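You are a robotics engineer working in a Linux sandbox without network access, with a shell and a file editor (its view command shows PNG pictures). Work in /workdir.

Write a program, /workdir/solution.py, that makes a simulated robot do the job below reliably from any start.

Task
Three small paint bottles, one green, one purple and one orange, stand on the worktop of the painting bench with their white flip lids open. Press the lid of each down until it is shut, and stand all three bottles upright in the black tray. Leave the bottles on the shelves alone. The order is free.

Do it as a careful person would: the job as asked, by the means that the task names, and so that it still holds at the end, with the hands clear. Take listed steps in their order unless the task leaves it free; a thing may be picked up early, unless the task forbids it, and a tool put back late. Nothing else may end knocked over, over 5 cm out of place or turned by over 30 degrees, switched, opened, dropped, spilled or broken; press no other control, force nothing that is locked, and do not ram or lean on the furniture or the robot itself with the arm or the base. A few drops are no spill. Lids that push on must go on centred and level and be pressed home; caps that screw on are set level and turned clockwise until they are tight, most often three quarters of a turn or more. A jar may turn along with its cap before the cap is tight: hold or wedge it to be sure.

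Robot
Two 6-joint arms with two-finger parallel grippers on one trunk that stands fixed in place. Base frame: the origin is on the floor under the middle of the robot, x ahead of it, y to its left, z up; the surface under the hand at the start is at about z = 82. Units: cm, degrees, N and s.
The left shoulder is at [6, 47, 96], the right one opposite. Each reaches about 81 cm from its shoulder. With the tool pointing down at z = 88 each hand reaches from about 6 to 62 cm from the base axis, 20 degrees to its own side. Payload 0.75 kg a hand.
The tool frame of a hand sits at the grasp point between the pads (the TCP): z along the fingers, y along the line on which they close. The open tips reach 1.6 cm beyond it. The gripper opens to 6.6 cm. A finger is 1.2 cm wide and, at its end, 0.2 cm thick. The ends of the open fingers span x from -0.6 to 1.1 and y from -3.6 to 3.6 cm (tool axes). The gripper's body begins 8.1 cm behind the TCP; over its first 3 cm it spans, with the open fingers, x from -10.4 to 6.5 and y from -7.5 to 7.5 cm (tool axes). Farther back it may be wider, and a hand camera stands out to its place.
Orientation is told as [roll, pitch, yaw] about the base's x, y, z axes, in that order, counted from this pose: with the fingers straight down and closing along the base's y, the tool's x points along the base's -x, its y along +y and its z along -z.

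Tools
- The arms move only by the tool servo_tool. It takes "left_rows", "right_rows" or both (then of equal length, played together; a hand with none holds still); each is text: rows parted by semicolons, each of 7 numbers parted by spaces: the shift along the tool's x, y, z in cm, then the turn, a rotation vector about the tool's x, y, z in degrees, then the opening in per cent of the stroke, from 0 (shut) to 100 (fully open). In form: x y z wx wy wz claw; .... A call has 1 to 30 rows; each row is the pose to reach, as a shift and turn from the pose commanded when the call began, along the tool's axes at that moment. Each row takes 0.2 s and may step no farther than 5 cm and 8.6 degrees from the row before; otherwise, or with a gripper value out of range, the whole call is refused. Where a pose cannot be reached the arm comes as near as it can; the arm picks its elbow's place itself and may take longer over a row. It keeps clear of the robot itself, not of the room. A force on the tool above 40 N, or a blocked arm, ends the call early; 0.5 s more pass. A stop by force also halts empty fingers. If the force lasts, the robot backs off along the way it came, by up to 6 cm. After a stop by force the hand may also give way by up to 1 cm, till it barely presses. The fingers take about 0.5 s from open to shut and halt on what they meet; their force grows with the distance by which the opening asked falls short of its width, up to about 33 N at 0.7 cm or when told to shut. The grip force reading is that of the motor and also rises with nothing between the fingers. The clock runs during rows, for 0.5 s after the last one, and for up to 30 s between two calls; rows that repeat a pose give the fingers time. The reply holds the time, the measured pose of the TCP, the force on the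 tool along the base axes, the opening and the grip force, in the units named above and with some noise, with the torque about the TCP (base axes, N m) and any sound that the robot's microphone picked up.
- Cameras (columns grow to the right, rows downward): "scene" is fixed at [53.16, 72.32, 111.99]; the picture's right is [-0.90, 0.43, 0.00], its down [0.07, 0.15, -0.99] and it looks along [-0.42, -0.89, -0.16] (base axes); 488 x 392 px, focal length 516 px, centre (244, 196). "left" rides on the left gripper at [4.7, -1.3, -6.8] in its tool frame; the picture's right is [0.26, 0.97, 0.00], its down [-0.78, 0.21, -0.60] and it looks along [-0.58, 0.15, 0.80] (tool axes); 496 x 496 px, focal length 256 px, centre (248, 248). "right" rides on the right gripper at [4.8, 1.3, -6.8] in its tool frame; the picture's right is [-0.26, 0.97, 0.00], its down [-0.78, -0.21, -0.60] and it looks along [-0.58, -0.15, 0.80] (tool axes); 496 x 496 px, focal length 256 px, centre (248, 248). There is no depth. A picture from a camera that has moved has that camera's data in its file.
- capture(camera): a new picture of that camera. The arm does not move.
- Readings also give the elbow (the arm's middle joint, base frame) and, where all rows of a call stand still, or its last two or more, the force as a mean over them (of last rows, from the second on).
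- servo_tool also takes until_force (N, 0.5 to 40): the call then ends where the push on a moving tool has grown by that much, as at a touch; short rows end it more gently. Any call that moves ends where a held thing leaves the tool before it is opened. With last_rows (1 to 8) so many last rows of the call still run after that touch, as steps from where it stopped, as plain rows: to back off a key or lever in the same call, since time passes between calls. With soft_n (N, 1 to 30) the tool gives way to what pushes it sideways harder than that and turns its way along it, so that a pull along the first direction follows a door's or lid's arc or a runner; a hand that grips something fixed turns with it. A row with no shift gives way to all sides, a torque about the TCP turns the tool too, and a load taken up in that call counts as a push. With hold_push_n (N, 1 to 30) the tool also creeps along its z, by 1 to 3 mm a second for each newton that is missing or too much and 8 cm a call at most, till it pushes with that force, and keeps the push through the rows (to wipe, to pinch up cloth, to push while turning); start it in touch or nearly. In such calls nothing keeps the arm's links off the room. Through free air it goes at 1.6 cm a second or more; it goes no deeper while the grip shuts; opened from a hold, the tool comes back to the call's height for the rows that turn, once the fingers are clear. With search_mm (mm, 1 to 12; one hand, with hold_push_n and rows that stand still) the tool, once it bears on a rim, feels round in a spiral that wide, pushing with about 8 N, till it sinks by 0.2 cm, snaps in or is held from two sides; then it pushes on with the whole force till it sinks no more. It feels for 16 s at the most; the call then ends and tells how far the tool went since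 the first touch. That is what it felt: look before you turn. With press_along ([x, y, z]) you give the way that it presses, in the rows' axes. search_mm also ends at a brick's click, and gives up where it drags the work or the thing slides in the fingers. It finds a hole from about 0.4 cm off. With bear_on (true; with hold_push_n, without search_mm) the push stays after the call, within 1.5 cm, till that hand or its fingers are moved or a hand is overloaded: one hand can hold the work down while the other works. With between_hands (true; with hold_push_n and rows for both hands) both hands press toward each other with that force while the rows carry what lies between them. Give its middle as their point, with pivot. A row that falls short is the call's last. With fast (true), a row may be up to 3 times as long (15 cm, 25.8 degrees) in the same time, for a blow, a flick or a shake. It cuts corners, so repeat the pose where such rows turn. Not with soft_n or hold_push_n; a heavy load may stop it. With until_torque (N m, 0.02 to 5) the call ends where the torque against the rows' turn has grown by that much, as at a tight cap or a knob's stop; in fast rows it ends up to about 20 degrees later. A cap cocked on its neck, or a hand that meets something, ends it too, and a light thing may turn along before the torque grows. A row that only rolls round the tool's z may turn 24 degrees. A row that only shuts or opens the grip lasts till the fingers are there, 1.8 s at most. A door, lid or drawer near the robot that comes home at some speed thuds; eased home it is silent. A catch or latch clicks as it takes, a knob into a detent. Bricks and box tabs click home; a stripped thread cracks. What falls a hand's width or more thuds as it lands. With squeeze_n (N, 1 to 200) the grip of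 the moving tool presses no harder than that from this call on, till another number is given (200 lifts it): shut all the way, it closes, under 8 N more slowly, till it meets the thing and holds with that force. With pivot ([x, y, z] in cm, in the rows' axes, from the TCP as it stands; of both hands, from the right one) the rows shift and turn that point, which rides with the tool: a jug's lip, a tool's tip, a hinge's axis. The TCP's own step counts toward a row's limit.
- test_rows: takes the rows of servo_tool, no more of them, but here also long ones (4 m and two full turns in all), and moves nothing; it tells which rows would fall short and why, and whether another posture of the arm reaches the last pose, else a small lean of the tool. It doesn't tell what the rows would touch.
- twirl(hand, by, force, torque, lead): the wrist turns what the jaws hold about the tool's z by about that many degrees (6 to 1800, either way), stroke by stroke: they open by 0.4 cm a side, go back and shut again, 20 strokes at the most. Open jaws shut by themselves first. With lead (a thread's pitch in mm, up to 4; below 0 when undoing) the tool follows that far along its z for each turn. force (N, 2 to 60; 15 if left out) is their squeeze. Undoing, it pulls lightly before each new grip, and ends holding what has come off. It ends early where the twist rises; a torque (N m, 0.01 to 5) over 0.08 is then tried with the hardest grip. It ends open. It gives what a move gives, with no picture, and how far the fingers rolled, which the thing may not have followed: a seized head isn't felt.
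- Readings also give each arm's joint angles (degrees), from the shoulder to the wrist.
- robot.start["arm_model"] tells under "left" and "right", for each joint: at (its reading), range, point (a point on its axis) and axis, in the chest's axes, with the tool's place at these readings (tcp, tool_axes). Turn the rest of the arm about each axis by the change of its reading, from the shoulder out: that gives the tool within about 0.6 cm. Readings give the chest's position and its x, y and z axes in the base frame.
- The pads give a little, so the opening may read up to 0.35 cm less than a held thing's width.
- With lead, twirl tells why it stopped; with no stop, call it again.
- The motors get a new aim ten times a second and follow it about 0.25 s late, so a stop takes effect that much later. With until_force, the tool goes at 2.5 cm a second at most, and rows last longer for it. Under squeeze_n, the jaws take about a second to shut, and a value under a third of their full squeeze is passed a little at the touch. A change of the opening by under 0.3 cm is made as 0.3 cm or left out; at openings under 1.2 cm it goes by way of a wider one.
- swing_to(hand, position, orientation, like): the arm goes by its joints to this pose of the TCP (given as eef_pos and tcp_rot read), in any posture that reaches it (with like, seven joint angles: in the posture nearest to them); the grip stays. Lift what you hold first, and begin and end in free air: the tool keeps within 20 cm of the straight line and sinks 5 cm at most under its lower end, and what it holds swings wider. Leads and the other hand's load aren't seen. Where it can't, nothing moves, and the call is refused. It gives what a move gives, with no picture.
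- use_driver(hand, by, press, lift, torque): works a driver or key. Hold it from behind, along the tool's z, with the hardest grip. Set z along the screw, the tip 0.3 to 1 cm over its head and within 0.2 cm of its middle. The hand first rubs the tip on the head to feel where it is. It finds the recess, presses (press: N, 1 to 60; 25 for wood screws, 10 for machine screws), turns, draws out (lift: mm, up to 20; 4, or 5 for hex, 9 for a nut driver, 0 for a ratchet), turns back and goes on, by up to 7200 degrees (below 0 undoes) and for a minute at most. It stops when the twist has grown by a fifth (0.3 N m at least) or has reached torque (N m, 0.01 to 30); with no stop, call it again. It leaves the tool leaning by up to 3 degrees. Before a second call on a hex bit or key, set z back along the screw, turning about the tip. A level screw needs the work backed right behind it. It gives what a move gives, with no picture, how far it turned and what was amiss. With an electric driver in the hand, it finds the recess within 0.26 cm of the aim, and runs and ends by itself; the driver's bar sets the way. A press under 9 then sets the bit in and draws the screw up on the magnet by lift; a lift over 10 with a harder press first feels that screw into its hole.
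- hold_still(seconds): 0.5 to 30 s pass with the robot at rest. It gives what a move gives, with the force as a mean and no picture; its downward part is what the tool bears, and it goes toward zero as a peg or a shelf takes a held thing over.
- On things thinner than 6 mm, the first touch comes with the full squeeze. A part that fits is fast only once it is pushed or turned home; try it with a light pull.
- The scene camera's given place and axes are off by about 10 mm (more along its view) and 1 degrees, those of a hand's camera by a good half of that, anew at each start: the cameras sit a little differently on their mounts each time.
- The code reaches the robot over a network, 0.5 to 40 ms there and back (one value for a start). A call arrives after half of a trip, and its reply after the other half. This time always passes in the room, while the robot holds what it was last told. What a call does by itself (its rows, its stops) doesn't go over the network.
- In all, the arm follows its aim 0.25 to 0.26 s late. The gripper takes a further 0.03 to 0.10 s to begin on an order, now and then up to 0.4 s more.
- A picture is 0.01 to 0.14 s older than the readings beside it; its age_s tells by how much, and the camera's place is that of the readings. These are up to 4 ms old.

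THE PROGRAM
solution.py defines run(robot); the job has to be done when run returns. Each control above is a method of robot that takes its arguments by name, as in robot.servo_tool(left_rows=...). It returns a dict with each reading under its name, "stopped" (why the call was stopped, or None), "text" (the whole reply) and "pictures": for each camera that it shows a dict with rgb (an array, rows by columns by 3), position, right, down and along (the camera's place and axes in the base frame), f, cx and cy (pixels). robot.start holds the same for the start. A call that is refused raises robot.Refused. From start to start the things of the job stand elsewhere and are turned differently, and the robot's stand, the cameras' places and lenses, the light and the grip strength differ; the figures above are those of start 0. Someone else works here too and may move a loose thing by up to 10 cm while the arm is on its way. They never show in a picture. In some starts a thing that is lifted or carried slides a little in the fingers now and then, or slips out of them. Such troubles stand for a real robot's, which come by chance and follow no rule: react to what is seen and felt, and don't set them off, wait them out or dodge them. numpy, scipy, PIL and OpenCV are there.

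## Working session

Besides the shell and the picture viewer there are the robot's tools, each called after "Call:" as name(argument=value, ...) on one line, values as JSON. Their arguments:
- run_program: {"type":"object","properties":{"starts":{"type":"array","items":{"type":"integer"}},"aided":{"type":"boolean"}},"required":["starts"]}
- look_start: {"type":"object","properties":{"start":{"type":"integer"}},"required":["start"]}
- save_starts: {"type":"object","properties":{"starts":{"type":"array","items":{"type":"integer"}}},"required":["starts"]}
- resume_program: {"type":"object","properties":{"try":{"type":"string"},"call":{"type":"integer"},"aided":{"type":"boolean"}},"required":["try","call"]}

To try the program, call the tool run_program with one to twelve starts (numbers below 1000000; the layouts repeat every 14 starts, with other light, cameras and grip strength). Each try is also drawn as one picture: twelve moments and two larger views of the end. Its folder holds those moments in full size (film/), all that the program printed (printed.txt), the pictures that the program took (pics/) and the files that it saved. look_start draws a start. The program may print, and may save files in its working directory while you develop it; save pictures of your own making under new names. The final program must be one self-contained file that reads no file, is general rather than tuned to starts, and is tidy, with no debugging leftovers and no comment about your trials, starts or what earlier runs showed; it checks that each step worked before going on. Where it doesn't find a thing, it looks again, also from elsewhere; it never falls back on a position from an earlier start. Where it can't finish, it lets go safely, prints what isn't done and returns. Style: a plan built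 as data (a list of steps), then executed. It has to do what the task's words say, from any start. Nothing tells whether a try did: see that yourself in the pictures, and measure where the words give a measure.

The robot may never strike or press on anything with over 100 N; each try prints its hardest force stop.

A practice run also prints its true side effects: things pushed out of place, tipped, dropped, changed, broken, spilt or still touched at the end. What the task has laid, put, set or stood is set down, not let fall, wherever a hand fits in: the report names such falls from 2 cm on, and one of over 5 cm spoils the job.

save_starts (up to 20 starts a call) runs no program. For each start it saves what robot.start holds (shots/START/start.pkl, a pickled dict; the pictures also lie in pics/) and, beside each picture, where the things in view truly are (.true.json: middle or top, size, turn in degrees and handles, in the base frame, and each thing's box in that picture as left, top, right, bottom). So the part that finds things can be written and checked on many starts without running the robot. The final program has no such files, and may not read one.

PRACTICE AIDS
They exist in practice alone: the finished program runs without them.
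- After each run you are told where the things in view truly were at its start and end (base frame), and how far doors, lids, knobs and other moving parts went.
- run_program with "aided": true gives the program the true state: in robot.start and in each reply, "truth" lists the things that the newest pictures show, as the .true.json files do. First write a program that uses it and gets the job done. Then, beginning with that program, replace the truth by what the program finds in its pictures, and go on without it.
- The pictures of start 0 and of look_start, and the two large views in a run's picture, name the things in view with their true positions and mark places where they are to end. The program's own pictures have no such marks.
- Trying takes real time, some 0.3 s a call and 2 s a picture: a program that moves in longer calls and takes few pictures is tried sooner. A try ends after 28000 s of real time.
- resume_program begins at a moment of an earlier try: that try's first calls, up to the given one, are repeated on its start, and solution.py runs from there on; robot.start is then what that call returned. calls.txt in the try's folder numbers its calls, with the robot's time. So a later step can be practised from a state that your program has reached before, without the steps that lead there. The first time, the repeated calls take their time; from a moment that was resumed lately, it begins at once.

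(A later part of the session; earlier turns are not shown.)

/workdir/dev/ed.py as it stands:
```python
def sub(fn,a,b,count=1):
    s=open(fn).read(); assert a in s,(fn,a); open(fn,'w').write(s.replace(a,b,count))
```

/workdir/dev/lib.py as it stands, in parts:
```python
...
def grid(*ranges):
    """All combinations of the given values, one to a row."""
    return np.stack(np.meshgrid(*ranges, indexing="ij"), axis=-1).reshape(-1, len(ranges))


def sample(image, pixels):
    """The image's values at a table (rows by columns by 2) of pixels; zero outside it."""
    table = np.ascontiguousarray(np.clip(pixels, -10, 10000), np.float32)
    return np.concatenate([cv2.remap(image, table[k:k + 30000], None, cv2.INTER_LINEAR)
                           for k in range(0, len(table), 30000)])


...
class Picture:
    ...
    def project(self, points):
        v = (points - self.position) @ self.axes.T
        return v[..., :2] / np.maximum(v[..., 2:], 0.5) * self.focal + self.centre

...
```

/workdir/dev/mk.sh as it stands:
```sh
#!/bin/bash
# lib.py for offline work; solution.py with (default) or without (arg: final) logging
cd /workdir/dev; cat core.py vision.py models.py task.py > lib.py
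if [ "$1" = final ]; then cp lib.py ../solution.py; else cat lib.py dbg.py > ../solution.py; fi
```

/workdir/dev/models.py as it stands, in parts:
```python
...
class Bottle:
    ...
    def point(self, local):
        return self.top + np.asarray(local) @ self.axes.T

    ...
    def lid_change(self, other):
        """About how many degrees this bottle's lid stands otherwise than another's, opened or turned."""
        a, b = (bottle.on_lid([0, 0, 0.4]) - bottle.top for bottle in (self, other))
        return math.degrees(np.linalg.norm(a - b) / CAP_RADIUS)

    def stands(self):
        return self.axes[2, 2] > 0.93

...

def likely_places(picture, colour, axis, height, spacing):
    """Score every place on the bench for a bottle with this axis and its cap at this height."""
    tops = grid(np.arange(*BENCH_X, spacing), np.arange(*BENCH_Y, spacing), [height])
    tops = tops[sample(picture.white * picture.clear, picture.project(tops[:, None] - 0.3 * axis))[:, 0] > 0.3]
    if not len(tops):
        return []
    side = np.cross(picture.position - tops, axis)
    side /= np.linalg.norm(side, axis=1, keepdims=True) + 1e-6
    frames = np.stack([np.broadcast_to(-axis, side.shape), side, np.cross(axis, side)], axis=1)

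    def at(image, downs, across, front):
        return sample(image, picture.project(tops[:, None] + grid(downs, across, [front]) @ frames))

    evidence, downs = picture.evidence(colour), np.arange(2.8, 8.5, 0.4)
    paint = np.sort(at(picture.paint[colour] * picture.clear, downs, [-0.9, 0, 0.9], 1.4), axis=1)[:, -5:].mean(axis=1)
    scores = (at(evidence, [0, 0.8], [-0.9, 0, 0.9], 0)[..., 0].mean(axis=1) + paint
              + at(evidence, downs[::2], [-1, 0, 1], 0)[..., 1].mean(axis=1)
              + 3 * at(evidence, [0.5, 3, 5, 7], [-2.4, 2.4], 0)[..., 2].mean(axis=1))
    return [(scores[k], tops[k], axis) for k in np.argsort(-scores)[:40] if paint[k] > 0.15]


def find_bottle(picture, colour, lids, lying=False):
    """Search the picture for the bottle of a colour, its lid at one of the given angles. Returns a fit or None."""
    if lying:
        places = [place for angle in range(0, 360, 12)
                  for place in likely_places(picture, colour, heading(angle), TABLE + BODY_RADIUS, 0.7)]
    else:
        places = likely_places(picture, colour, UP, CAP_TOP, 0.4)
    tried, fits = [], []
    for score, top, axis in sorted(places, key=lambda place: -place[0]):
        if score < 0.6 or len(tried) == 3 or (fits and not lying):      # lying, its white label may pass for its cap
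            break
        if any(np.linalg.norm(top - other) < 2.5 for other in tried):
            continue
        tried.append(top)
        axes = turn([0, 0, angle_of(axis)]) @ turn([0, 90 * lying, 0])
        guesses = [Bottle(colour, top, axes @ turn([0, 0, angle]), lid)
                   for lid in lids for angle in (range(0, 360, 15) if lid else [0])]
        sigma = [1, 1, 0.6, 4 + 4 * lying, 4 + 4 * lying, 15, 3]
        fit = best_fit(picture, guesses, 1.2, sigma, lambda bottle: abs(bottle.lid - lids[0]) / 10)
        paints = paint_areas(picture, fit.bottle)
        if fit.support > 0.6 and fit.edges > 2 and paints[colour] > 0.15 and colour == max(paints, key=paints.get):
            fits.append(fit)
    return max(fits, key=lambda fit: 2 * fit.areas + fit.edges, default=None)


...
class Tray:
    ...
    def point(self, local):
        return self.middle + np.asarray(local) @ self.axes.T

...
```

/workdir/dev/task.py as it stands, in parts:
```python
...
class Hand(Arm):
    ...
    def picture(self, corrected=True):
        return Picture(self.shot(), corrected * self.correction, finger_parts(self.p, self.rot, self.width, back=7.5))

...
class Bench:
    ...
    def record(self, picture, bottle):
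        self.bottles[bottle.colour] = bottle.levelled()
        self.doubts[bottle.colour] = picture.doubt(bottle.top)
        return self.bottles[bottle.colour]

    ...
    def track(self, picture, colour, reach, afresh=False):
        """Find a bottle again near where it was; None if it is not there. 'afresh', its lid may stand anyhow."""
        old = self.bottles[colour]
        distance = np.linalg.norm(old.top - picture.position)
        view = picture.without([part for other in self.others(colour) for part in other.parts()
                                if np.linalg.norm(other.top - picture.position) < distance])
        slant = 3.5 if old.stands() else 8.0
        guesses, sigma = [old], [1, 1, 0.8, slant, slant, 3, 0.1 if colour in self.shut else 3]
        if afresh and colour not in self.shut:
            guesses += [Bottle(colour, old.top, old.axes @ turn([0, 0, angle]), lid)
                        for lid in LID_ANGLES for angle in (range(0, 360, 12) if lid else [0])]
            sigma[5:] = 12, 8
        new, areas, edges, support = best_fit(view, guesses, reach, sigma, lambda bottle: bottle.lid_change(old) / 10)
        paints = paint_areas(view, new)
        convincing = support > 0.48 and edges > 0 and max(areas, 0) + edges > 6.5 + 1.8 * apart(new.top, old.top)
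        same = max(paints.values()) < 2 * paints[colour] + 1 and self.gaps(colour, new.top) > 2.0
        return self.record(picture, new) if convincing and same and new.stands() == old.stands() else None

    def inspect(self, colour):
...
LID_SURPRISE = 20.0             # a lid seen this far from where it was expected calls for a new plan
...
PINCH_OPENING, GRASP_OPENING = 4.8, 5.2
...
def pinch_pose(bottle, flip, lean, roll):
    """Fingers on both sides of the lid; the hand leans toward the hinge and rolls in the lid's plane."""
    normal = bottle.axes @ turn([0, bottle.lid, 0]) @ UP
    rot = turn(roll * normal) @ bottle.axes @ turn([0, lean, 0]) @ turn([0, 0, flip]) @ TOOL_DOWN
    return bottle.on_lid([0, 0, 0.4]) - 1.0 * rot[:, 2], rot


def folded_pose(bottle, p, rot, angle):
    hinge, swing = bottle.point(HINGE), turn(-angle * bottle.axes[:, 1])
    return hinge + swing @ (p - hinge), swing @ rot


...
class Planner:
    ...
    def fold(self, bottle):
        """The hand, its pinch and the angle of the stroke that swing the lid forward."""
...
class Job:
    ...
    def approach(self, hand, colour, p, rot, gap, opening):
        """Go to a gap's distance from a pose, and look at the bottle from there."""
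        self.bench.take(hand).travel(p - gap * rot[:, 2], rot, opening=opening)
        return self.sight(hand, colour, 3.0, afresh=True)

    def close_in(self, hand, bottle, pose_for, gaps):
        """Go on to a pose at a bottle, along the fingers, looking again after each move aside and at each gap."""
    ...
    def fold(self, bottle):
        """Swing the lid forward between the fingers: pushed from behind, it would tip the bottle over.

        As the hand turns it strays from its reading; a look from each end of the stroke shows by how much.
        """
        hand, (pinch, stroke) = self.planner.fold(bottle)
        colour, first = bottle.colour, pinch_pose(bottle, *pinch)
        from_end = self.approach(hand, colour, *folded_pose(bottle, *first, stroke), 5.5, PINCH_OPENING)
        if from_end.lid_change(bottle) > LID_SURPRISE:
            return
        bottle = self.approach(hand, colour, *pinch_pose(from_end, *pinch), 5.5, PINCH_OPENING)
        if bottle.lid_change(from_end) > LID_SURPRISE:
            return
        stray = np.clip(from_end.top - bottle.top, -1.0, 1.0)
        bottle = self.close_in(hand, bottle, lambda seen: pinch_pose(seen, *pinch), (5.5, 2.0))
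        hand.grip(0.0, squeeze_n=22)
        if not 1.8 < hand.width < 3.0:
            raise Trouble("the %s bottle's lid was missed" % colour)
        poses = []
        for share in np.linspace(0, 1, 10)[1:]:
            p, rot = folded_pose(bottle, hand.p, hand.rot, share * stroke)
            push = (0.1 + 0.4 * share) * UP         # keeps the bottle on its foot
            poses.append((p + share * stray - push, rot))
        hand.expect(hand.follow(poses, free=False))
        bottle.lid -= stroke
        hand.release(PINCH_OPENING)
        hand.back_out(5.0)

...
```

View /workdir/view/a.png

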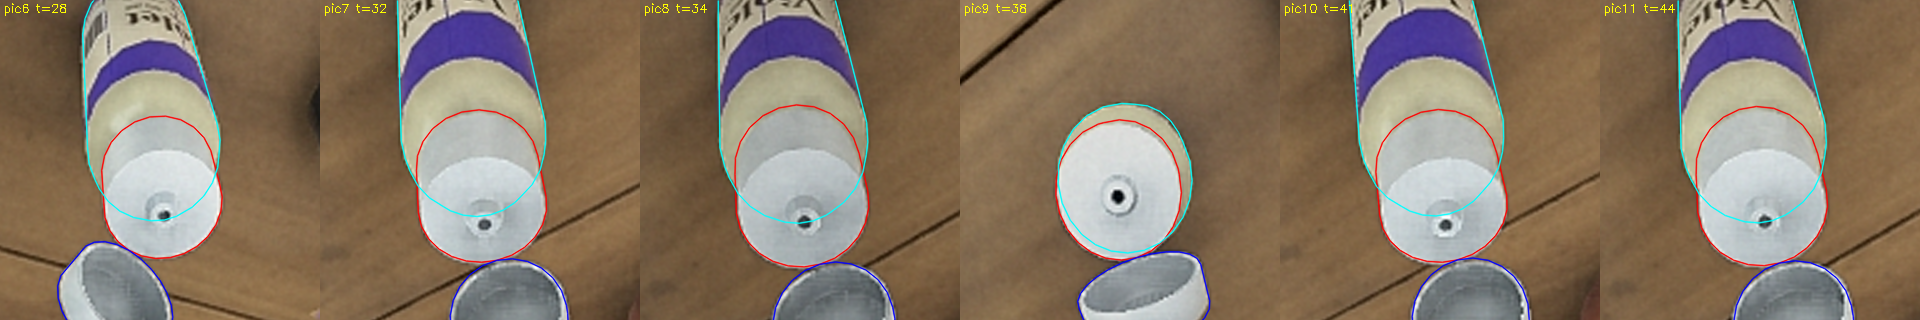

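```bash
cd /workdir/dev; python3 - <<'E'
from ed import sub
sub('task.py','''        hand, (pinch, stroke) = self.planner.fold(bottle)
        colour, first = bottle.colour, pinch_pose(bottle, *pinch)
        from_end = self.approach(hand, colour, *folded_pose(bottle, *first, stroke), 5.5, PINCH_OPENING)
        if from_end.lid_change(bottle) > LID_SURPRISE:
            return
        bottle = self.approach(hand, colour, *pinch_pose(from_end, *pinch), 5.5, PINCH_OPENING)
        if bottle.lid_change(from_end) > LID_SURPRISE:
            return
        stray = np.clip(from_end.top - bottle.top, -1.0, 1.0)
        bottle = self.close_in(hand, bottle, lambda seen: pinch_pose(seen, *pinch), (5.5, 2.0))
''','''        hand, (pinch, stroke) = self.planner.fold(bottle)
        colour, (p, rot) = bottle.colour, pinch_pose(bottle, *pinch)
        from_end = self.approach(hand, colour, *folded_pose(bottle, p, rot, stroke), 5.5, PINCH_OPENING)
        from_start = self.approach(hand, colour, p + from_end.top - bottle.top, rot, 5.5, PINCH_OPENING)
        if from_start.lid_change(bottle) > LID_SURPRISE:
            return
        stray = np.clip(from_end.top - from_start.top, -1.0, 1.0)
        bottle = self.close_in(hand, from_start, lambda seen: pinch_pose(seen, *pinch), (5.5, 2.0))
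''')
sub('models.py','''def likely_places(''','''def label_for_cap(picture, bottle):
    """Whether a lying bottle's white label has passed for its cap: then paint shows beyond that."""
    beyond = bottle.point(grid([-0.8, 0, 0.8], [-0.8, 0, 0.8], np.arange(0, 3.1, 0.25)))
    paint = sample(picture.paint[bottle.colour] * picture.clear, picture.project(beyond[None]))
    return not bottle.stands() and paint.mean() > 0.05


def likely_places(''')
sub('models.py','''(fits and not lying):      # lying, its white label may pass for its cap
''','''(fits and not lying):
''')
sub('models.py','''        if fit.support > 0.6 and fit.edges > 2 and paints[colour] > 0.15 and colour == max(paints, key=paints.get):
''','''        coloured = paints[colour] > 0.15 and colour == max(paints, key=paints.get)
        convincing = fit.support > 0.6 and fit.edges > 2 and (not lying or fit.areas + fit.edges > 8)
        if coloured and convincing and not label_for_cap(picture, fit.bottle):
''')
sub('task.py','''        return self.record(picture, new) if convincing and same and new.stands() == old.stands() else None
''','''        if convincing and same and new.stands() == old.stands() and not label_for_cap(view, new):
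            return self.record(picture, new)
        return None
''')
E
./mk.sh; OMP_NUM_THREADS=1 OPENBLAS_NUM_THREADS=1 python3 t47.py
```

```text
299 Counter({'none': 735, 'right': 140, 'standing': 19, 'false': 2, 'reversed': 1}) 336.72225856781006
right 140 areas [-0.8   5.7  12.   20.55 29.1 ] edges [ 3.1   7.39 12.5  16.83 22.4 ] sum [ 9.5  16.07 23.85 34.1  45.1 ]
reversed 1 areas [5.8 5.8 5.8 5.8 5.8] edges [2.3 2.3 2.3 2.3 2.3] sum [8.1 8.1 8.1 8.1 8.1]
false 2 areas [ 4.8   5.92 10.4  14.88 16.  ] edges [ 6.2   6.61  8.25  9.89 10.3 ] sum [11.   12.53 18.65 24.77 26.3 ]
standing 19 areas [ 1.4   2.44  7.8  17.46 18.7 ] edges [2.6  4.68 6.7  8.04 8.7 ] sum [ 8.6   9.6  14.5  24.38 26.7 ]
right paint [ 0.57  0.75  1.08  1.22  1.47  2.29  2.66  2.67 27.99] beyond [0.   0.   0.   0.   0.   0.   0.   0.01]
reversed paint [4.1 4.1] beyond [0.]
false paint [3.83 8.49 8.49] beyond [0. 0.]
standing paint [ 1.39  1.53  2.89  3.15  4.78  5.05  5.41  5.41 13.07] beyond [0.   0.   0.   0.   0.   0.01 0.01 0.01]
[('t2012', 46, 'o')]
```

```bash
cd /workdir/dev; ./mk.sh; cat inj2.py >> ../solution.py; rm -f ../runs/00[5-9]_*/pics.pkl.bak; df -h /workdir | tail -1
```

```text
/dev/vda        252G   11G   72G  13% /
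```

Call:
run_program(starts=[2012,2013,2015,2017,2019,2020], aided=true)

```text
start 2012: the program ran to its end; ended at 601 s after 330 calls; force stops 0; side effects: none; picture: runs/029_start2012/film.png
truly, at the start (base frame, cm): flip lid middle [38.3, 34.4, 92.4], turned to 100.0 degrees (shut 0.0, open 150.0); settled paint bottle middle [36.7, 33.3, 86.5], turned -56.0 degrees; block tray top [38.2, 1.1, 82.4], turned 76.0 degrees; flip lid middle [32.1, -32.1, 92.4], turned to 100.0 degrees (shut 0.0, open 150.0); settled paint bottle middle [33.0, -30.4, 86.5], turned 152.0 degrees; flip lid middle [32.6, 25.2, 92.4], turned to 100.0 degrees (shut 0.0, open 150.0); settled paint bottle middle [30.8, 25.8, 86.5], turned -110.0 degrees; soil block tray middle [38.2, 1.1, 83.2], turned 76.0 degrees; yellow paint jar middle [57.0, 32.5, 84.6], turned -90.0 degrees; blue paint jar middle [57.0, 25.0, 84.6], turned -90.0 degrees; red paint jar middle [57.0, 40.0, 84.6], turned -90.0 degrees; wide paint brush middle [53.8, 8.7, 83.1], turned 0.0 degrees; wide paint brush middle [56.5, 8.5, 83.1], turned 0.0 degrees; ceramic brush rest middle [58.0, 9.5, 82.3], turned -90.0 degrees; banding wheel speed dial middle [68.5, 16.5, 86.3], turned to 0.0 degrees (shut 0.0, open 140.0); wide paint brush middle [59.2, 8.3, 83.1], turned 0.0 degrees
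truly, at the end (base frame, cm): flip lid middle [42.3, 6.8, 92.0], turned to -0.0 degrees (shut 0.0, open 150.0); settled paint bottle middle [42.3, 6.8, 86.9], turned 82.0 degrees; block tray top [38.2, 1.1, 82.4], turned 77.0 degrees; flip lid middle [39.8, -6.0, 92.0], turned to -0.0 degrees (shut 0.0, open 150.0); settled paint bottle middle [39.8, -6.0, 86.9], turned 173.0 degrees; flip lid middle [35.7, 1.2, 92.0], turned to -0.0 degrees (shut 0.0, open 150.0); settled paint bottle middle [35.7, 1.1, 86.9], turned -138.0 degrees; copper plant tag middle [55.5, -47.0, 82.1], turned -84.0 degrees; river pebble middle [57.0, -36.9, 83.1], turned 104.0 degrees; copper plant tag middle [55.5, -56.0, 82.1], turned -88.0 degrees; tags and pebbles drawer middle [43.4, -40.3, 69.7], slid to 0.0 (shut 0.0, open 33.0); banded clay pot middle [61.0, -25.0, 87.3], turned -91.0 degrees; painted pebble middle [57.1, -68.1, 83.1], turned 131.0 degrees
truly, parts that move: flip lid turns from 0 (shut) to 150 (open) degrees: 100 at the start, 100 to 100 on the way, 100 at the end; flip lid turns from 0 (shut) to 150 (open) degrees: 100 at the start, 100 to 100 on the way, 100 at the end; flip lid turns from 0 (shut) to 150 (open) degrees: 100 at the start, 40.7 to 100 on the way, 40.7 at the end; banding wheel speed dial turns from 0 (shut) to 140 (open) degrees: 0 at the start, 0 to 0 on the way, 0 at the end; tags and pebbles drawer slides from 0 (shut) to 330 (open) mm: 0 at the start, 0 to 0 on the way, 0 at the end; markers drawer slides from 0 (shut) to 330 (open) mm: 0 at the start, 0 to 0 on the way, 0 at the end; flip lid turns from 0 (shut) to 150 (open) degrees: 100.1 at the start, 40.6 to 100.1 on the way, 40.6 at the end; flip lid turns from 0 (shut) to 150 (open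) degrees: 71.9 at the start, 71.9 to 71.9 on the way, 71.9 at the end
shut_lid: the orange bottle is not where it was
put_in_tray: the green bottle has slipped out
make_ready: no hand can carry the green bottle there

start 2013: the program ran to its end; ended at 545 s after 302 calls; force stops 0; side effects: none; picture: runs/029_start2013/film.png
truly, at the start (base frame, cm): flip lid middle [47.7, 16.7, 92.4], turned to 100.0 degrees (shut 0.0, open 150.0); settled paint bottle middle [49.1, 15.4, 86.5], turned 46.0 degrees; block tray top [37.7, -1.7, 82.4], turned -97.0 degrees; flip lid middle [44.9, -19.7, 92.4], turned to 100.0 degrees (shut 0.0, open 150.0); settled paint bottle middle [43.1, -19.2, 86.5], turned -106.0 degrees; flip lid middle [33.6, 17.2, 92.4], turned to 100.0 degrees (shut 0.0, open 150.0); settled paint bottle middle [32.0, 16.1, 86.5], turned -54.0 degrees; soil block tray middle [37.7, -1.7, 83.2], turned -97.0 degrees; medium clay pot middle [59.5, -16.0, 87.3], turned 148.0 degrees; wide paint brush middle [53.8, 3.7, 83.1], turned 0.0 degrees; wide paint brush middle [56.5, 3.5, 83.1], turned 0.0 degrees; wooden name board middle [57.5, 74.0, 82.4], turned -87.0 degrees; wide paint brush middle [59.2, 3.3, 83.1], turned 0.0 degrees; ceramic brush rest middle [58.0, 4.5, 82.3], turned -90.0 degrees; banded clay pot middle [61.0, -30.0, 87.3], turned -91.0 degrees; wide paint brush middle [61.9, 3.1, 83.1], turned 0.0 degrees
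truly, at the end (base frame, cm): flip lid middle [35.6, -0.8, 92.0], turned to -0.0 degrees (shut 0.0, open 150.0); settled paint bottle middle [35.6, -0.8, 86.9], turned 19.0 degrees; block tray top [37.7, -1.7, 82.4], turned -97.0 degrees; flip lid middle [39.9, -8.4, 92.0], turned to -0.0 degrees (shut 0.0, open 150.0); settled paint bottle middle [39.9, -8.4, 86.9], turned 121.0 degrees; flip lid middle [41.6, 4.5, 92.0], turned to -0.0 degrees (shut 0.0, open 150.0); settled paint bottle middle [41.6, 4.5, 86.9], turned -54.0 degrees; river pebble middle [57.0, -41.9, 83.1], turned 104.0 degrees; copper plant tag middle [55.5, -52.0, 82.1], turned -84.0 degrees; red paint jar middle [57.0, 35.0, 84.6], turned -90.0 degrees; copper plant tag middle [55.5, -61.0, 82.1], turned -88.0 degrees; banded clay pot middle [61.0, -30.0, 87.3], turned -91.0 degrees; yellow paint jar middle [57.0, 27.5, 84.6], turned -90.0 degrees; tags and pebbles drawer middle [43.4, -45.3, 69.7], slid to 0.0 (shut 0.0, open 33.0)
truly, parts that move: flip lid turns from 0 (shut) to 150 (open) degrees: 100 at the start, 100 to 100 on the way, 100 at the end; flip lid turns from 0 (shut) to 150 (open) degrees: 100 at the start, 100 to 100 on the way, 100 at the end; flip lid turns from 0 (shut) to 150 (open) degrees: 100 at the start, 71.4 to 100 on the way, 71.4 at the end; tags and pebbles drawer slides from 0 (shut) to 330 (open) mm: 0 at the start, 0 to 0 on the way, 0 at the end; dryer switch turns from 0 (shut) to 44 (open) degrees: -0 at the start, -0 to -0 on the way, -0 at the end; flip lid turns from 0 (shut) to 150 (open) degrees: 100 at the start, 100 to 100 on the way, 100 at the end; flip lid turns from 0 (shut) to 150 (open) degrees: 72.4 at the start, 72.4 to 72.4 on the way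, 72.4 at the end; flip lid turns from 0 (shut) to 150 (open) degrees: 72.5 at the start, 72.5 to 72.5 on the way, 72.5 at the end
shut_lid: the purple bottle is not where it was
make_ready: the purple bottle has slipped out

start 2015: the program ran to its end; ended at 439 s after 255 calls; force stops 0; side effects: none; picture: runs/029_start2015/film.png
truly, at the start (base frame, cm): flip lid middle [49.9, 13.7, 92.4], turned to 100.0 degrees (shut 0.0, open 150.0); settled paint bottle middle [49.4, 15.6, 86.5], turned -164.0 degrees; block tray top [30.6, -5.8, 82.4], turned 87.0 degrees; flip lid middle [33.6, -19.9, 92.4], turned to 100.0 degrees (shut 0.0, open 150.0); settled paint bottle middle [31.8, -20.4, 86.5], turned -73.0 degrees; flip lid middle [29.5, 30.8, 92.4], turned to 100.0 degrees (shut 0.0, open 150.0); settled paint bottle middle [29.8, 28.9, 86.5], turned 9.0 degrees; soil block tray middle [30.6, -5.8, 83.2], turned 87.0 degrees; yellow paint jar middle [57.0, 27.5, 84.6], turned -90.0 degrees; red paint jar middle [57.0, 35.0, 84.6], turned -90.0 degrees; blue paint jar middle [57.0, 20.0, 84.6], turned -90.0 degrees; wide paint brush middle [53.8, 3.7, 83.1], turned 0.0 degrees; wide paint brush middle [56.5, 3.5, 83.1], turned 0.0 degrees; medium clay pot middle [59.5, -16.0, 87.3], turned 147.0 degrees; ceramic brush rest middle [58.0, 4.5, 82.3], turned -90.0 degrees; wide paint brush middle [59.2, 3.3, 83.1], turned 0.0 degrees
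truly, at the end (base frame, cm): flip lid middle [27.1, -4.1, 92.0], turned to -0.0 degrees (shut 0.0, open 150.0); settled paint bottle middle [27.1, -4.1, 86.9], turned 165.0 degrees; block tray top [30.5, -6.3, 82.4], turned 87.0 degrees; flip lid middle [30.0, -12.8, 92.0], turned to -0.0 degrees (shut 0.0, open 150.0); settled paint bottle middle [30.0, -12.7, 86.9], turned -50.0 degrees; flip lid middle [34.2, 0.2, 92.0], turned to -0.0 degrees (shut 0.0, open 150.0); settled paint bottle middle [34.2, 0.2, 86.9], turned 4.0 degrees; river pebble middle [57.0, -41.9, 83.1], turned 104.0 degrees; copper plant tag middle [55.5, -52.0, 82.1], turned -84.0 degrees; red paint jar middle [57.0, 35.0, 84.6], turned -90.0 degrees; copper plant tag middle [55.5, -61.0, 82.1], turned -88.0 degrees; yellow paint jar middle [57.0, 27.5, 84.6], turned -90.0 degrees; banded clay pot middle [61.0, -30.0, 87.3], turned -91.0 degrees; tags and pebbles drawer middle [43.4, -45.3, 69.7], slid to 0.0 (shut 0.0, open 33.0); blue paint jar middle [57.0, 20.0, 84.6], turned -90.0 degrees
truly, parts that move: flip lid turns from 0 (shut) to 150 (open) degrees: 100 at the start, 100 to 100 on the way, 100 at the end; flip lid turns from 0 (shut) to 150 (open) degrees: 100 at the start, 100 to 100 on the way, 100 at the end; flip lid turns from 0 (shut) to 150 (open) degrees: 100 at the start, 100 to 100 on the way, 100 at the end; markers drawer slides from 0 (shut) to 330 (open) mm: 0 at the start, 0 to 0 on the way, 0 at the end; tags and pebbles drawer slides from 0 (shut) to 330 (open) mm: 0 at the start, 0 to 0 on the way, 0 at the end; flip lid turns from 0 (shut) to 150 (open) degrees: 100 at the start, -0 to 100 on the way, -0 at the end; flip lid turns from 0 (shut) to 150 (open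) degrees: 73.7 at the start, 73.7 to 73.7 on the way, 73.7 at the end; flip lid turns from 0 (shut) to 150 (open) degrees: 74.5 at the start, 74.5 to 74.5 on the way, 74.5 at the end
put_in_tray: the left arm was stopped in row 4 (left hand): the held thing left the tool; the commanded pose is now the measured one

start 2017: the program ran to its end; ended at 511 s after 284 calls; force stops 0; side effects: none; picture: runs/029_start2017/film.png
truly, at the start (base frame, cm): flip lid middle [50.7, 32.6, 92.4], turned to 100.0 degrees (shut 0.0, open 150.0); settled paint bottle middle [49.9, 34.4, 86.5], turned -156.0 degrees; block tray top [35.3, 0.4, 82.4], turned 93.0 degrees; flip lid middle [36.1, -13.9, 92.4], turned to 100.0 degrees (shut 0.0, open 150.0); settled paint bottle middle [34.6, -15.1, 86.5], turned -51.0 degrees; flip lid middle [36.8, 32.9, 92.4], turned to 100.0 degrees (shut 0.0, open 150.0); settled paint bottle middle [37.9, 34.5, 86.5], turned 144.0 degrees; soil block tray middle [35.3, 0.4, 83.2], turned 93.0 degrees; wide paint brush middle [53.8, 8.7, 83.1], turned 0.0 degrees; wide paint brush middle [56.5, 8.5, 83.1], turned 0.0 degrees; medium clay pot middle [59.5, -11.0, 87.3], turned 147.0 degrees; ceramic brush rest middle [58.0, 9.5, 82.3], turned -90.0 degrees; wide paint brush middle [59.2, 8.3, 83.1], turned 0.0 degrees; wide paint brush middle [61.9, 8.1, 83.1], turned 0.0 degrees; markers drawer middle [43.4, 15.0, 69.7], slid to 0.0 (shut 0.0, open 33.0); blue paint jar middle [57.0, 25.0, 84.6], turned -90.0 degrees
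truly, at the end (base frame, cm): flip lid middle [38.1, 6.3, 92.0], turned to -0.0 degrees (shut 0.0, open 150.0); settled paint bottle middle [38.1, 6.3, 86.9], turned 168.0 degrees; block tray top [35.3, -0.5, 82.4], turned 94.0 degrees; flip lid middle [38.5, -6.8, 92.0], turned to -0.0 degrees (shut 0.0, open 150.0); settled paint bottle middle [38.4, -6.8, 86.9], turned 101.0 degrees; flip lid middle [32.7, -0.8, 92.0], turned to 0.0 degrees (shut 0.0, open 150.0); settled paint bottle middle [32.7, -0.8, 86.9], turned 121.0 degrees; copper plant tag middle [55.5, -47.0, 82.1], turned -84.0 degrees; red paint jar middle [57.0, 40.0, 84.6], turned -90.0 degrees; river pebble middle [57.0, -36.9, 83.1], turned 104.0 degrees; copper plant tag middle [55.5, -56.0, 82.1], turned -88.0 degrees; yellow paint jar middle [57.0, 32.5, 84.6], turned -90.0 degrees; blue paint jar middle [57.0, 25.0, 84.6], turned -90.0 degrees; tags and pebbles drawer middle [43.4, -40.3, 69.7], slid to 0.0 (shut 0.0, open 33.0); banded clay pot middle [61.0, -25.0, 87.3], turned -91.0 degrees; painted pebble middle [57.0, -68.1, 83.1], turned 131.0 degrees
truly, parts that move: flip lid turns from 0 (shut) to 150 (open) degrees: 100 at the start, 100 to 100 on the way, 100 at the end; flip lid turns from 0 (shut) to 150 (open) degrees: 100 at the start, 100 to 100 on the way, 100 at the end; flip lid turns from 0 (shut) to 150 (open) degrees: 100 at the start, 100 to 100 on the way, 100 at the end; markers drawer slides from 0 (shut) to 330 (open) mm: 0 at the start, 0 to 0 on the way, 0 at the end; tags and pebbles drawer slides from 0 (shut) to 330 (open) mm: 0 at the start, 0 to 0 on the way, 0 at the end; dryer switch turns from 0 (shut) to 44 (open) degrees: -0 at the start, -0 to -0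 on the way, -0 at the end; flip lid turns from 0 (shut) to 150 (open) degrees: 100.2 at the start, 100.2 to 100.2 on the way, 100.2 at the end; flip lid turns from 0 (shut) to 150 (open) degrees: 72.5 at the start, 72.5 to 72.5 on the way, 72.5 at the end
shut_lid: the purple bottle is not where it was

start 2019: the program ran to its end; ended at 556 s after 297 calls; force stops 0; side effects: settled paint tipped; settled paint was dropped, not set down; settled paint bottle was let fall 7 cm into its place; picture: runs/029_start2019/film.png
truly, at the start (base frame, cm): flip lid middle [43.1, 7.0, 92.4], turned to 100.0 degrees (shut 0.0, open 150.0); settled paint bottle middle [44.2, 8.6, 86.5], turned 145.0 degrees; block tray top [37.7, -12.5, 82.4], turned 67.0 degrees; flip lid middle [50.9, -33.1, 92.4], turned to 100.0 degrees (shut 0.0, open 150.0); settled paint bottle middle [49.2, -34.0, 86.5], turned -61.0 degrees; flip lid middle [36.0, 26.1, 92.4], turned to 100.0 degrees (shut 0.0, open 150.0); settled paint bottle middle [35.0, 27.7, 86.5], turned -148.0 degrees; soil block tray middle [37.7, -12.5, 83.2], turned 67.0 degrees; medium clay pot middle [59.5, -16.0, 87.3], turned 147.0 degrees; wide paint brush middle [53.8, 3.7, 83.1], turned 0.0 degrees; wide paint brush middle [56.5, 3.5, 83.1], turned 0.0 degrees; wide paint brush middle [59.2, 3.3, 83.1], turned 0.0 degrees; ceramic brush rest middle [58.0, 4.5, 82.3], turned -90.0 degrees; banded clay pot middle [61.0, -30.0, 87.3], turned -91.0 degrees; wide paint brush middle [61.9, 3.1, 83.1], turned 0.0 degrees; dryer switch middle [71.7, -19.2, 112.1], turned to -0.0 degrees (shut 0.0, open 44.0)
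truly, at the end (base frame, cm): settled paint bottle middle [39.9, -12.9, 86.9], turned 104.0 degrees; block tray top [37.4, -12.6, 82.4], turned 66.0 degrees; flip lid middle [31.3, -11.9, 84.0], turned to 0.0 degrees (shut 0.0, open 150.0); settled paint bottle middle [35.4, -14.7, 84.0], turned 56.0 degrees; flip lid middle [38.0, -5.1, 92.0], turned to -0.0 degrees (shut 0.0, open 150.0); settled paint bottle middle [38.0, -5.1, 86.9], turned -140.0 degrees; river pebble middle [57.0, -41.9, 83.1], turned 104.0 degrees; copper plant tag middle [55.5, -52.0, 82.1], turned -84.0 degrees; copper plant tag middle [55.5, -61.0, 82.1], turned -88.0 degrees; yellow paint jar middle [57.0, 27.5, 84.6], turned -90.0 degrees; banded clay pot middle [61.3, -30.0, 87.3], turned -92.0 degrees; tags and pebbles drawer middle [43.4, -45.3, 69.7], slid to 0.0 (shut 0.0, open 33.0); soil block tray middle [37.4, -12.6, 83.2], turned 66.0 degrees; blue paint jar middle [57.0, 20.0, 84.6], turned -90.0 degrees
truly, parts that move: flip lid turns from 0 (shut) to 150 (open) degrees: 100 at the start, 100 to 100.1 on the way, 100.1 at the end; flip lid turns from 0 (shut) to 150 (open) degrees: 100 at the start, 100 to 100 on the way, 100 at the end; flip lid turns from 0 (shut) to 150 (open) degrees: 100 at the start, 100 to 100 on the way, 100 at the end; dryer switch turns from 0 (shut) to 44 (open) degrees: -0 at the start, -0 to -0 on the way, -0 at the end; tags and pebbles drawer slides from 0 (shut) to 330 (open) mm: 0 at the start, 0 to 0 on the way, 0 at the end; banding wheel speed dial turns from 0 (shut) to 140 (open) degrees: 0 at the start, 0 to 0 on the way, 0 at the end; markers drawer slides from 0 (shut) to 330 (open) mm: 0 at the start, 0 to 0 on the way, 0 at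 the end; flip lid turns from 0 (shut) to 150 (open) degrees: 79.7 at the start, 79.7 to 79.7 on the way, 79.7 at the end
shut_lid: the purple bottle is not where it was
put_in_tray: the purple bottle has slipped out
make_ready: no hand can carry the purple bottle there
make_ready: no hand can carry the purple bottle there
make_ready: the purple bottle is not where it was
make_ready: the purple bottle is not where it was
make_ready: no hand can carry the purple bottle there
make_ready: the purple bottle is not where it was
make_ready: the purple bottle is not where it was
make_ready: no hand can carry the purple bottle there
Not done: the purple bottle does not stand in the tray.

start 2020: the program ran to its end; ended at 556 s after 301 calls; force stops 0; side effects: none; picture: runs/029_start2020/film.png
truly, at the start (base frame, cm): flip lid middle [42.8, 7.8, 92.4], turned to 100.0 degrees (shut 0.0, open 150.0); settled paint bottle middle [43.3, 6.0, 86.5], turned 16.0 degrees; block tray top [35.8, -14.9, 82.4], turned -117.0 degrees; flip lid middle [50.1, -41.9, 92.4], turned to 100.0 degrees (shut 0.0, open 150.0); settled paint bottle middle [49.9, -40.0, 86.5], turned -173.0 degrees; flip lid middle [37.4, 15.4, 92.4], turned to 100.0 degrees (shut 0.0, open 150.0); settled paint bottle middle [36.9, 13.5, 86.5], turned -14.0 degrees; wide paint brush middle [53.8, -1.3, 83.1], turned 0.0 degrees; soil block tray middle [35.8, -14.9, 83.2], turned -117.0 degrees; blue paint jar middle [57.0, 15.0, 84.6], turned -90.0 degrees; wide paint brush middle [56.5, -1.5, 83.1], turned 0.0 degrees; ceramic brush rest middle [58.0, -0.5, 82.3], turned -90.0 degrees; yellow paint jar middle [57.0, 22.5, 84.6], turned -90.0 degrees; wide paint brush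 middle [59.2, -1.7, 83.1], turned 0.0 degrees; markers drawer middle [43.4, 5.0, 69.7], slid to 0.0 (shut 0.0, open 33.0); wide paint brush middle [61.9, -1.9, 83.1], turned 0.0 degrees
truly, at the end (base frame, cm): flip lid middle [36.2, -8.0, 92.0], turned to -0.0 degrees (shut 0.0, open 150.0); settled paint bottle middle [36.2, -7.9, 86.9], turned -29.0 degrees; flip lid middle [29.9, -18.9, 92.0], turned to -0.0 degrees (shut 0.0, open 150.0); settled paint bottle middle [30.0, -18.9, 86.9], turned -149.0 degrees; flip lid middle [37.9, -15.4, 92.0], turned to -0.0 degrees (shut 0.0, open 150.0); settled paint bottle middle [37.9, -15.3, 86.9], turned 13.0 degrees; river pebble middle [57.0, -46.9, 83.1], turned 104.0 degrees; copper plant tag middle [55.5, -57.0, 82.1], turned -84.0 degrees; banded clay pot middle [61.0, -35.0, 87.3], turned -91.0 degrees; red paint jar middle [57.0, 30.0, 84.6], turned -90.0 degrees; soil block tray middle [35.8, -14.9, 83.2], turned -117.0 degrees; tags and pebbles drawer middle [43.4, -50.3, 69.7], slid to 0.0 (shut 0.0, open 33.0); copper plant tag middle [55.5, -66.0, 82.1], turned -88.0 degrees; yellow paint jar middle [57.0, 22.5, 84.6], turned -90.0 degrees; medium clay pot middle [59.5, -21.0, 87.3], turned 147.0 degrees
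truly, parts that move: flip lid turns from 0 (shut) to 150 (open) degrees: 100 at the start, 73.4 to 100.1 on the way, 74.1 at the end; flip lid turns from 0 (shut) to 150 (open) degrees: 100 at the start, 100 to 100 on the way, 100 at the end; flip lid turns from 0 (shut) to 150 (open) degrees: 100 at the start, 100 to 100 on the way, 100 at the end; markers drawer slides from 0 (shut) to 330 (open) mm: 0 at the start, 0 to 0 on the way, 0 at the end; tags and pebbles drawer slides from 0 (shut) to 330 (open) mm: 0 at the start, 0 to 0 on the way, 0 at the end; brushes drawer slides from 0 (shut) to 330 (open) mm: 0 at the start, 0 to 0 on the way, 0 at the end; dryer switch turns from 0 (shut) to 44 (open) degrees: -0 at the start, -0 to -0 on the way, -0 at the end; banding wheel speed dial turns from 0 (shut) to 140 (open) degrees: 0 at the start, 0 to 0 on the way, 0 at the end
put_in_tray: the green bottle has slipped out
```

```bash
cd /workdir/runs/029_start2019; grep -n "INJECT\|!! " log.txt | cut -c1-140 | head -40; n=$(grep -n "INJECT drop" log.txt | cut -d: -f1); sed -n "$((n-30)),$((n+40))p" log.txt | cut -c1-200
```

```text
122: 175.9 !! INJECT knock [ 0.52 -0.85  0.  ]
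129: 180.6 !! fold the purple bottle is not where it was
130: 180.6 !! shut_lid the purple bottle is not where it was
210: 298.1 !! INJECT drop at inset 0.72
213: 302.1 !! carry the purple bottle has slipped out
214: 302.1 !! put_in_tray the purple bottle has slipped out
326: 440.7 !! stand_up no hand can get at the purple bottle
327: 440.7 !! stand_up no hand can get at the purple bottle
329: 440.7 !! carry no hand can carry the purple bottle there
330: 440.7 !! carry no hand can carry the purple bottle there
331: 440.7 !! make_ready no hand can carry the purple bottle there
343: 445.6 !! stand_up no hand can get at the purple bottle
344: 445.6 !! stand_up no hand can get at the purple bottle
346: 445.6 !! carry no hand can carry the purple bottle there
347: 445.6 !! carry no hand can carry the purple bottle there
348: 445.6 !! make_ready no hand can carry the purple bottle there
360: 452.9 !! stand_up no hand can get at the purple bottle
361: 452.9 !! stand_up no hand can get at the purple bottle
367: 458.7 !! pick the purple bottle is not where it was
368: 458.7 !! carry the purple bottle is not where it was
369: 458.7 !! make_ready the purple bottle is not where it was
387: 470.6 !! stand_up no hand can get at the purple bottle
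388: 470.6 !! stand_up no hand can get at the purple bottle
394: 478.8 !! pick the purple bottle is not where it was
395: 478.8 !! carry the purple bottle is not where it was
396: 478.8 !! make_ready the purple bottle is not where it was
414: 491.6 !! stand_up no hand can get at the purple bottle
415: 491.6 !! stand_up no hand can get at the purple bottle
417: 491.6 !! carry no hand can carry the purple bottle there
418: 491.6 !! carry no hand can carry the purple bottle there
419: 491.6 !! make_ready no hand can carry the purple bottle there
431: 499.0 !! stand_up no hand can get at the purple bottle
432: 499.0 !! stand_up no hand can get at the purple bottle
438: 505.5 !! pick the purple bottle is not where it was
439: 505.5 !! carry the purple bottle is not where it was
440: 505.5 !! make_ready the purple bottle is not where it was
458: 517.6 !! stand_up no hand can get at the purple bottle
459: 517.6 !! stand_up no hand can get at the purple bottle
465: 526.3 !! pick the purple bottle is not where it was
466: 526.3 !! carry the purple bottle is not where it was
 252.3    press  <purple [ 54.3 -36.6  91.5] h20 lid41 tilt0> -> (right R(yaw-63 lean0)) 0.1s
 257.4    track  pic42 purple 3.0 -> <purple [ 53.6 -37.   91. ] h13 lid39 tilt0> 0.9s
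 260.5       . r [ 54.25 -36.97  97.25] [0.2, -0.1, -62.8] w 0.7 f [15.7, 3.7, 0.9]  lid 40.3 btl [54.0, -37.0, 86.5] tilt 0 h 20.0 
 261.9       . r [ 54.06 -36.64  95.17] [-0.1, 0.1, -62.8] w 0.0 f [2.3, -0.3, 5.8]  lid 40.3 btl [54.0, -37.0, 86.5] tilt 0 h 20.0 
 262.8       . r [ 54.15 -36.81  95.44] [-0.2, 0.0, -62.9] w 0.0 f [-9.4, -0.9, -6.6]  lid 40.3 btl [54.0, -37.0, 86.5] tilt 0 h 20.0 
 265.5       . r [ 53.25 -37.05  93.57] [0.5, 0.1, -62.9] w 0.0 f [13.1, 3.4, 11.5]  lid -0.0 btl [54.0, -37.0, 86.5] tilt 0 h 20.0 heard: click 
 267.1       . r [ 53.25 -37.09  96.57] [0.3, 0.3, -63.0] w 0.0 f [0.1, 0.7, -7.8]  lid -0.0 btl [54.0, -37.0, 86.5] tilt 0 h 20.0 
 267.1 >> put_in_tray  purple
 267.1 >> inspect_tray  purple
 273.1    find_bottle pic43 green False -> <green [ 38.8 -12.7  91.6] h-120 lid1 tilt2> a12 e6 s0.70 0.2s
 273.1    find_tray pic43 -> <tray [ 36.5 -11.6  81.7] 69 s0.00> 0.2s
 273.1    record_tray  pic43 <tray [ 36.5 -11.6  81.7] 69 s0.00> -> None 0.0s
 273.1    track  pic43 green 2.5 -> <green [ 38.5 -13.   92.1] h29 lid0 tilt0> 0.1s
 273.1 >> carry  <purple [ 53.6 -37.   91. ] h13 lid0 tilt0> 
 273.1    carry  <purple [ 53.6 -37.   91. ] h13 lid0 tilt0>  -> (right R(yaw12 lean10)) 0.2s
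 273.1 >> pick  right <purple [ 53.6 -37.   91. ] h13 lid0 tilt0> R(yaw12 lean10)
 277.3       . r [ 52.39 -37.36  95.48] [0.1, -10.0, 11.4] w 5.12 f [1.3, 0.2, 5.9]  lid -0.0 btl [54.0, -37.0, 86.5] tilt 0 h 20.0 
 277.3    track  pic44 purple 3.0 -> <purple [ 53.9 -36.9  91.2] h13 lid-0 tilt0> 0.1s
 278.9       . r [ 53.18 -37.03  92.02] [0.1, -9.6, 11.8] w 5.12 f [2.1, -0.8, 5.6]  lid -0.0 btl [54.0, -37.0, 86.5] tilt 0 h 20.0 
 278.9    track  pic45 purple 1.5 -> <purple [ 54.1 -37.2  91.1] h13 lid-0 tilt0> 0.1s
 280.9       . r [ 54.05 -37.2   87.92] [0.0, -10.2, 11.8] w 5.12 f [3.0, -0.4, 5.7]  lid -0.0 btl [54.0, -37.0, 86.5] tilt 0 h 20.0 
 283.2       . r [ 54.02 -37.29  87.81] [0.0, -10.2, 11.7] w 3.11 f [-4.7, -0.1, 4.9]  lid -0.0 btl [54.0, -37.1, 86.5] tilt 0 h 20.0 
 285.0       . r [ 53.98 -37.36  92.26] [0.0, -10.1, 11.7] w 3.11 f [2.3, 1.2, -9.2]  lid -0.0 btl [54.0, -37.2, 91.0] tilt 0 h 20.0 
 285.0    load pic47 slip [-0.03  0.07  0.53] match 0.99 <purple [ 54.2 -37.3  95.5] h12 lid-0 tilt1>
 290.3       . r [ 44.79 -28.54  91.95] [0.1, -10.4, 9.0] w 3.11 f [14.4, 6.9, -1.8]  lid -0.0 btl [44.9, -28.3, 90.7] tilt 2 h 17.0 
 290.3    load pic48 slip [0. 0. 0.] match 0.99 <purple [ 44.9 -28.5  95.3] h10 lid-0 tilt0>
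 294.5       . r [ 40.54 -24.63  92.05] [0.1, -10.4, 7.2] w 3.11 f [14.8, 8.6, -2.0]  lid -0.0 btl [40.7, -24.3, 90.8] tilt 2 h 16.0 
 294.5    load pic49 slip [ 0.02  0.   -0.37] match 0.98 <purple [ 40.6 -24.6  95.4] h9 lid-0 tilt1>
 298.1       . r [ 38.91 -22.95  91.99] [-0.4, -10.4, 7.3] w 3.11 f [12.5, 9.6, -3.3]  lid -0.0 btl [39.1, -22.6, 90.8] tilt 2 h 16.0 
 298.1    load pic50 slip [ 0.01  0.01 -1.  ] match 0.97 <purple [ 38.9 -22.9  95.3] h8 lid-0 tilt1>
 298.1 !! INJECT drop at inset 0.72
 300.3       . r [ 38.7  -22.63  92.16] [0.1, -10.7, 6.8] w 3.89 f [13.3, 9.9, -1.4]  
 302.1       . r [ 37.15 -21.21  92.23] [-0.1, -10.6, 6.4] w 0.0 f [5.8, 5.0, -4.1]  btl [35.4, -14.7, 84.0] tilt 90 h 146.0 
 302.1 !! carry the purple bottle has slipped out
 302.1 !! put_in_tray the purple bottle has slipped out
 302.1 >> recover 
 302.1 >> put_back 
 303.0       . r [ 37.16 -21.14  92.24] [0.0, -10.8, 6.4] w 0.0 f [-0.3, 0.2, -1.4]  btl [35.4, -14.7, 84.0] tilt 90 h 146.0 
 304.7       . r [ 37.18 -21.14  92.26] [0.2, -10.7, 6.2] w 5.21 f [-3.0, -2.3, -3.0]  btl [35.4, -14.7, 84.0] tilt 90 h 146.0 
 306.9 >> find_things 
 306.9 >> search  (purple)
 309.4    find_bottle pic51 green False -> <green [ 38.9 -11.   91.2] h179 lid0 tilt2> a13 e7 s0.80 0.2s
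 309.4    find_bottle pic51 purple True -> <purple [ 29.9 -11.2  84.5] h-88 lid1 tilt94> a22 e16 s0.86 0.8s
 309.4    find_tray pic51 -> <tray [ 35.9 -10.9  81.5] 69 s0.00> 0.2s
 309.4 >> make_ready  orange
 309.4 >> inspect  orange
 315.9    find_bottle pic52 orange False -> <orange [35.5 28.3 90.9] h-59 lid99 tilt4> a11 e13 s0.86 0.2s
 315.9    track  pic52 orange 3.0 -> <orange [35.6 28.3 90.9] h-60 lid98 tilt0> 1.2s
 315.9 >> shut_lid  orange
 315.9 >> fold  <orange [35.6 28.3 90.9] h-60 lid98 tilt0>
 315.9    fold  <orange [35.6 28.3 90.9] h-60 lid98 tilt0> -> (left ([ 0 15  0] 27.9)) 0.0s
 320.4       . l [35.52 28.65 98.49] [-0.2, -12.8, -59.1] w 4.82 f [-13.4, 5.4, -6.0]  lid 100.0 btl [35.0, 27.7, 86.5] tilt 0 h -58.0 
 320.4    track  pic53 orange 3.0 -> <orange [35.4 28.3 90.8] h-60 lid97 tilt0> 1.3s
 323.9       . l [37.19 25.31 98.27] [0.1, 15.0, -59.5] w 4.82 f [-12.0, 10.5, -5.7]  lid 100.0 btl [35.0, 27.7, 86.5] tilt 0 h -58.0 
 323.9    track  pic54 orange 3.0 -> <orange [35.9 28.3 91.2] h-60 lid102 tilt0> 1.2s
 326.7       . l [37.47 25.99 95.21] [0.1, 14.9, -59.8] w 4.82 f [2.6, -3.5, 7.3]  lid 100.0 btl [35.0, 27.7, 86.5] tilt 0 h -58.0 
 327.6       . l [37.28 25.92 95.2 ] [-0.3, 15.0, -60.2] w 4.82 f [10.7, -6.8, -1.1]  lid 100.0 btl [35.0, 27.7, 86.5] tilt 0 h -58.0 
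 327.6    track  pic55 orange 1.5 -> <orange [35.8 28.1 91.1] h-60 lid101 tilt0> 0.1s
 329.1       . l [36.88 26.09 93.28] [0.0, 15.0, -60.2] w 4.82 f [3.4, -2.4, 7.0]  lid 100.0 btl [35.0, 27.7, 86.5] tilt 0 h -58.0 
 331.3       . l [36.85 26.02 93.11] [0.1, 15.1, -60.2] w 2.44 f [9.0, -7.6, 9.9]  lid 100.4 btl [35.1, 27.7, 86.6] tilt 0 h -58.0 
 333.8       . l [35.88 26.9  93.01] [0.2, -13.5, -59.7] w 2.44 f [11.4, -8.2, 3.0]  lid 73.8 btl [35.1, 27.8, 86.6] tilt 0 h -55.0 
 334.7       . l [35.89 26.91 93.01] [0.3, -13.5, -59.8] w 2.44 f [-0.4, 1.0, -3.5]  lid 73.8 btl [35.1, 27.9, 86.6] tilt 0 h -55.0 
 336.2       . l [35.88 26.87 93.04] [0.2, -13.6, -59.7] w 4.82 f [1.0, -1.6, -3.7]  lid 73.8 btl [35.1, 27.9, 86.5] tilt 0 h -55.0 
 338.0       . l [35.16 27.96 98.1 ] [0.3, -13.7, -59.6] w 4.82 f [-0.8, -0.9, -10.6]  lid 73.8 btl [35.1, 27.9, 86.5] tilt 0 h -55.0 
 338.0 >> fold  <orange [35.8 28.1 91.1] h-60 lid73 tilt0>
 338.0    fold  <orange [35.8 28.1 91.1] h-60 lid73 tilt0> -> (left ([ 0 15  0] 30.8)) 0.0s
 339.4       . l [35.45 29.08 98.69] [0.2, -16.2, -60.4] w 4.82 f [12.6, -6.8, 2.8]  lid 73.8 btl [35.1, 27.9, 86.5] tilt 0 h -55.0 
 339.4    track  pic56 orange 3.0 -> <orange [35.3 28.5 90.8] h-57 lid76 tilt0> 1.2s
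 342.8       . l [36.88 25.91 98.22] [0.0, 15.1, -60.4] w 4.82 f [-13.5, 11.2, -5.1]  lid 73.8 btl [35.1, 27.9, 86.5] tilt 0 h -55.0 
 342.8    track  pic57 orange 3.0 -> <orange [36.  28.4 91.3] h-57 lid74 tilt0> 1.0s
 345.2       . l [37.26 26.7  95.55] [-0.1, 15.1, -57.1] w 4.82 f [3.1, -2.3, 5.9]  lid 73.8 btl [35.1, 27.9, 86.5] tilt 0 h -55.0 
```

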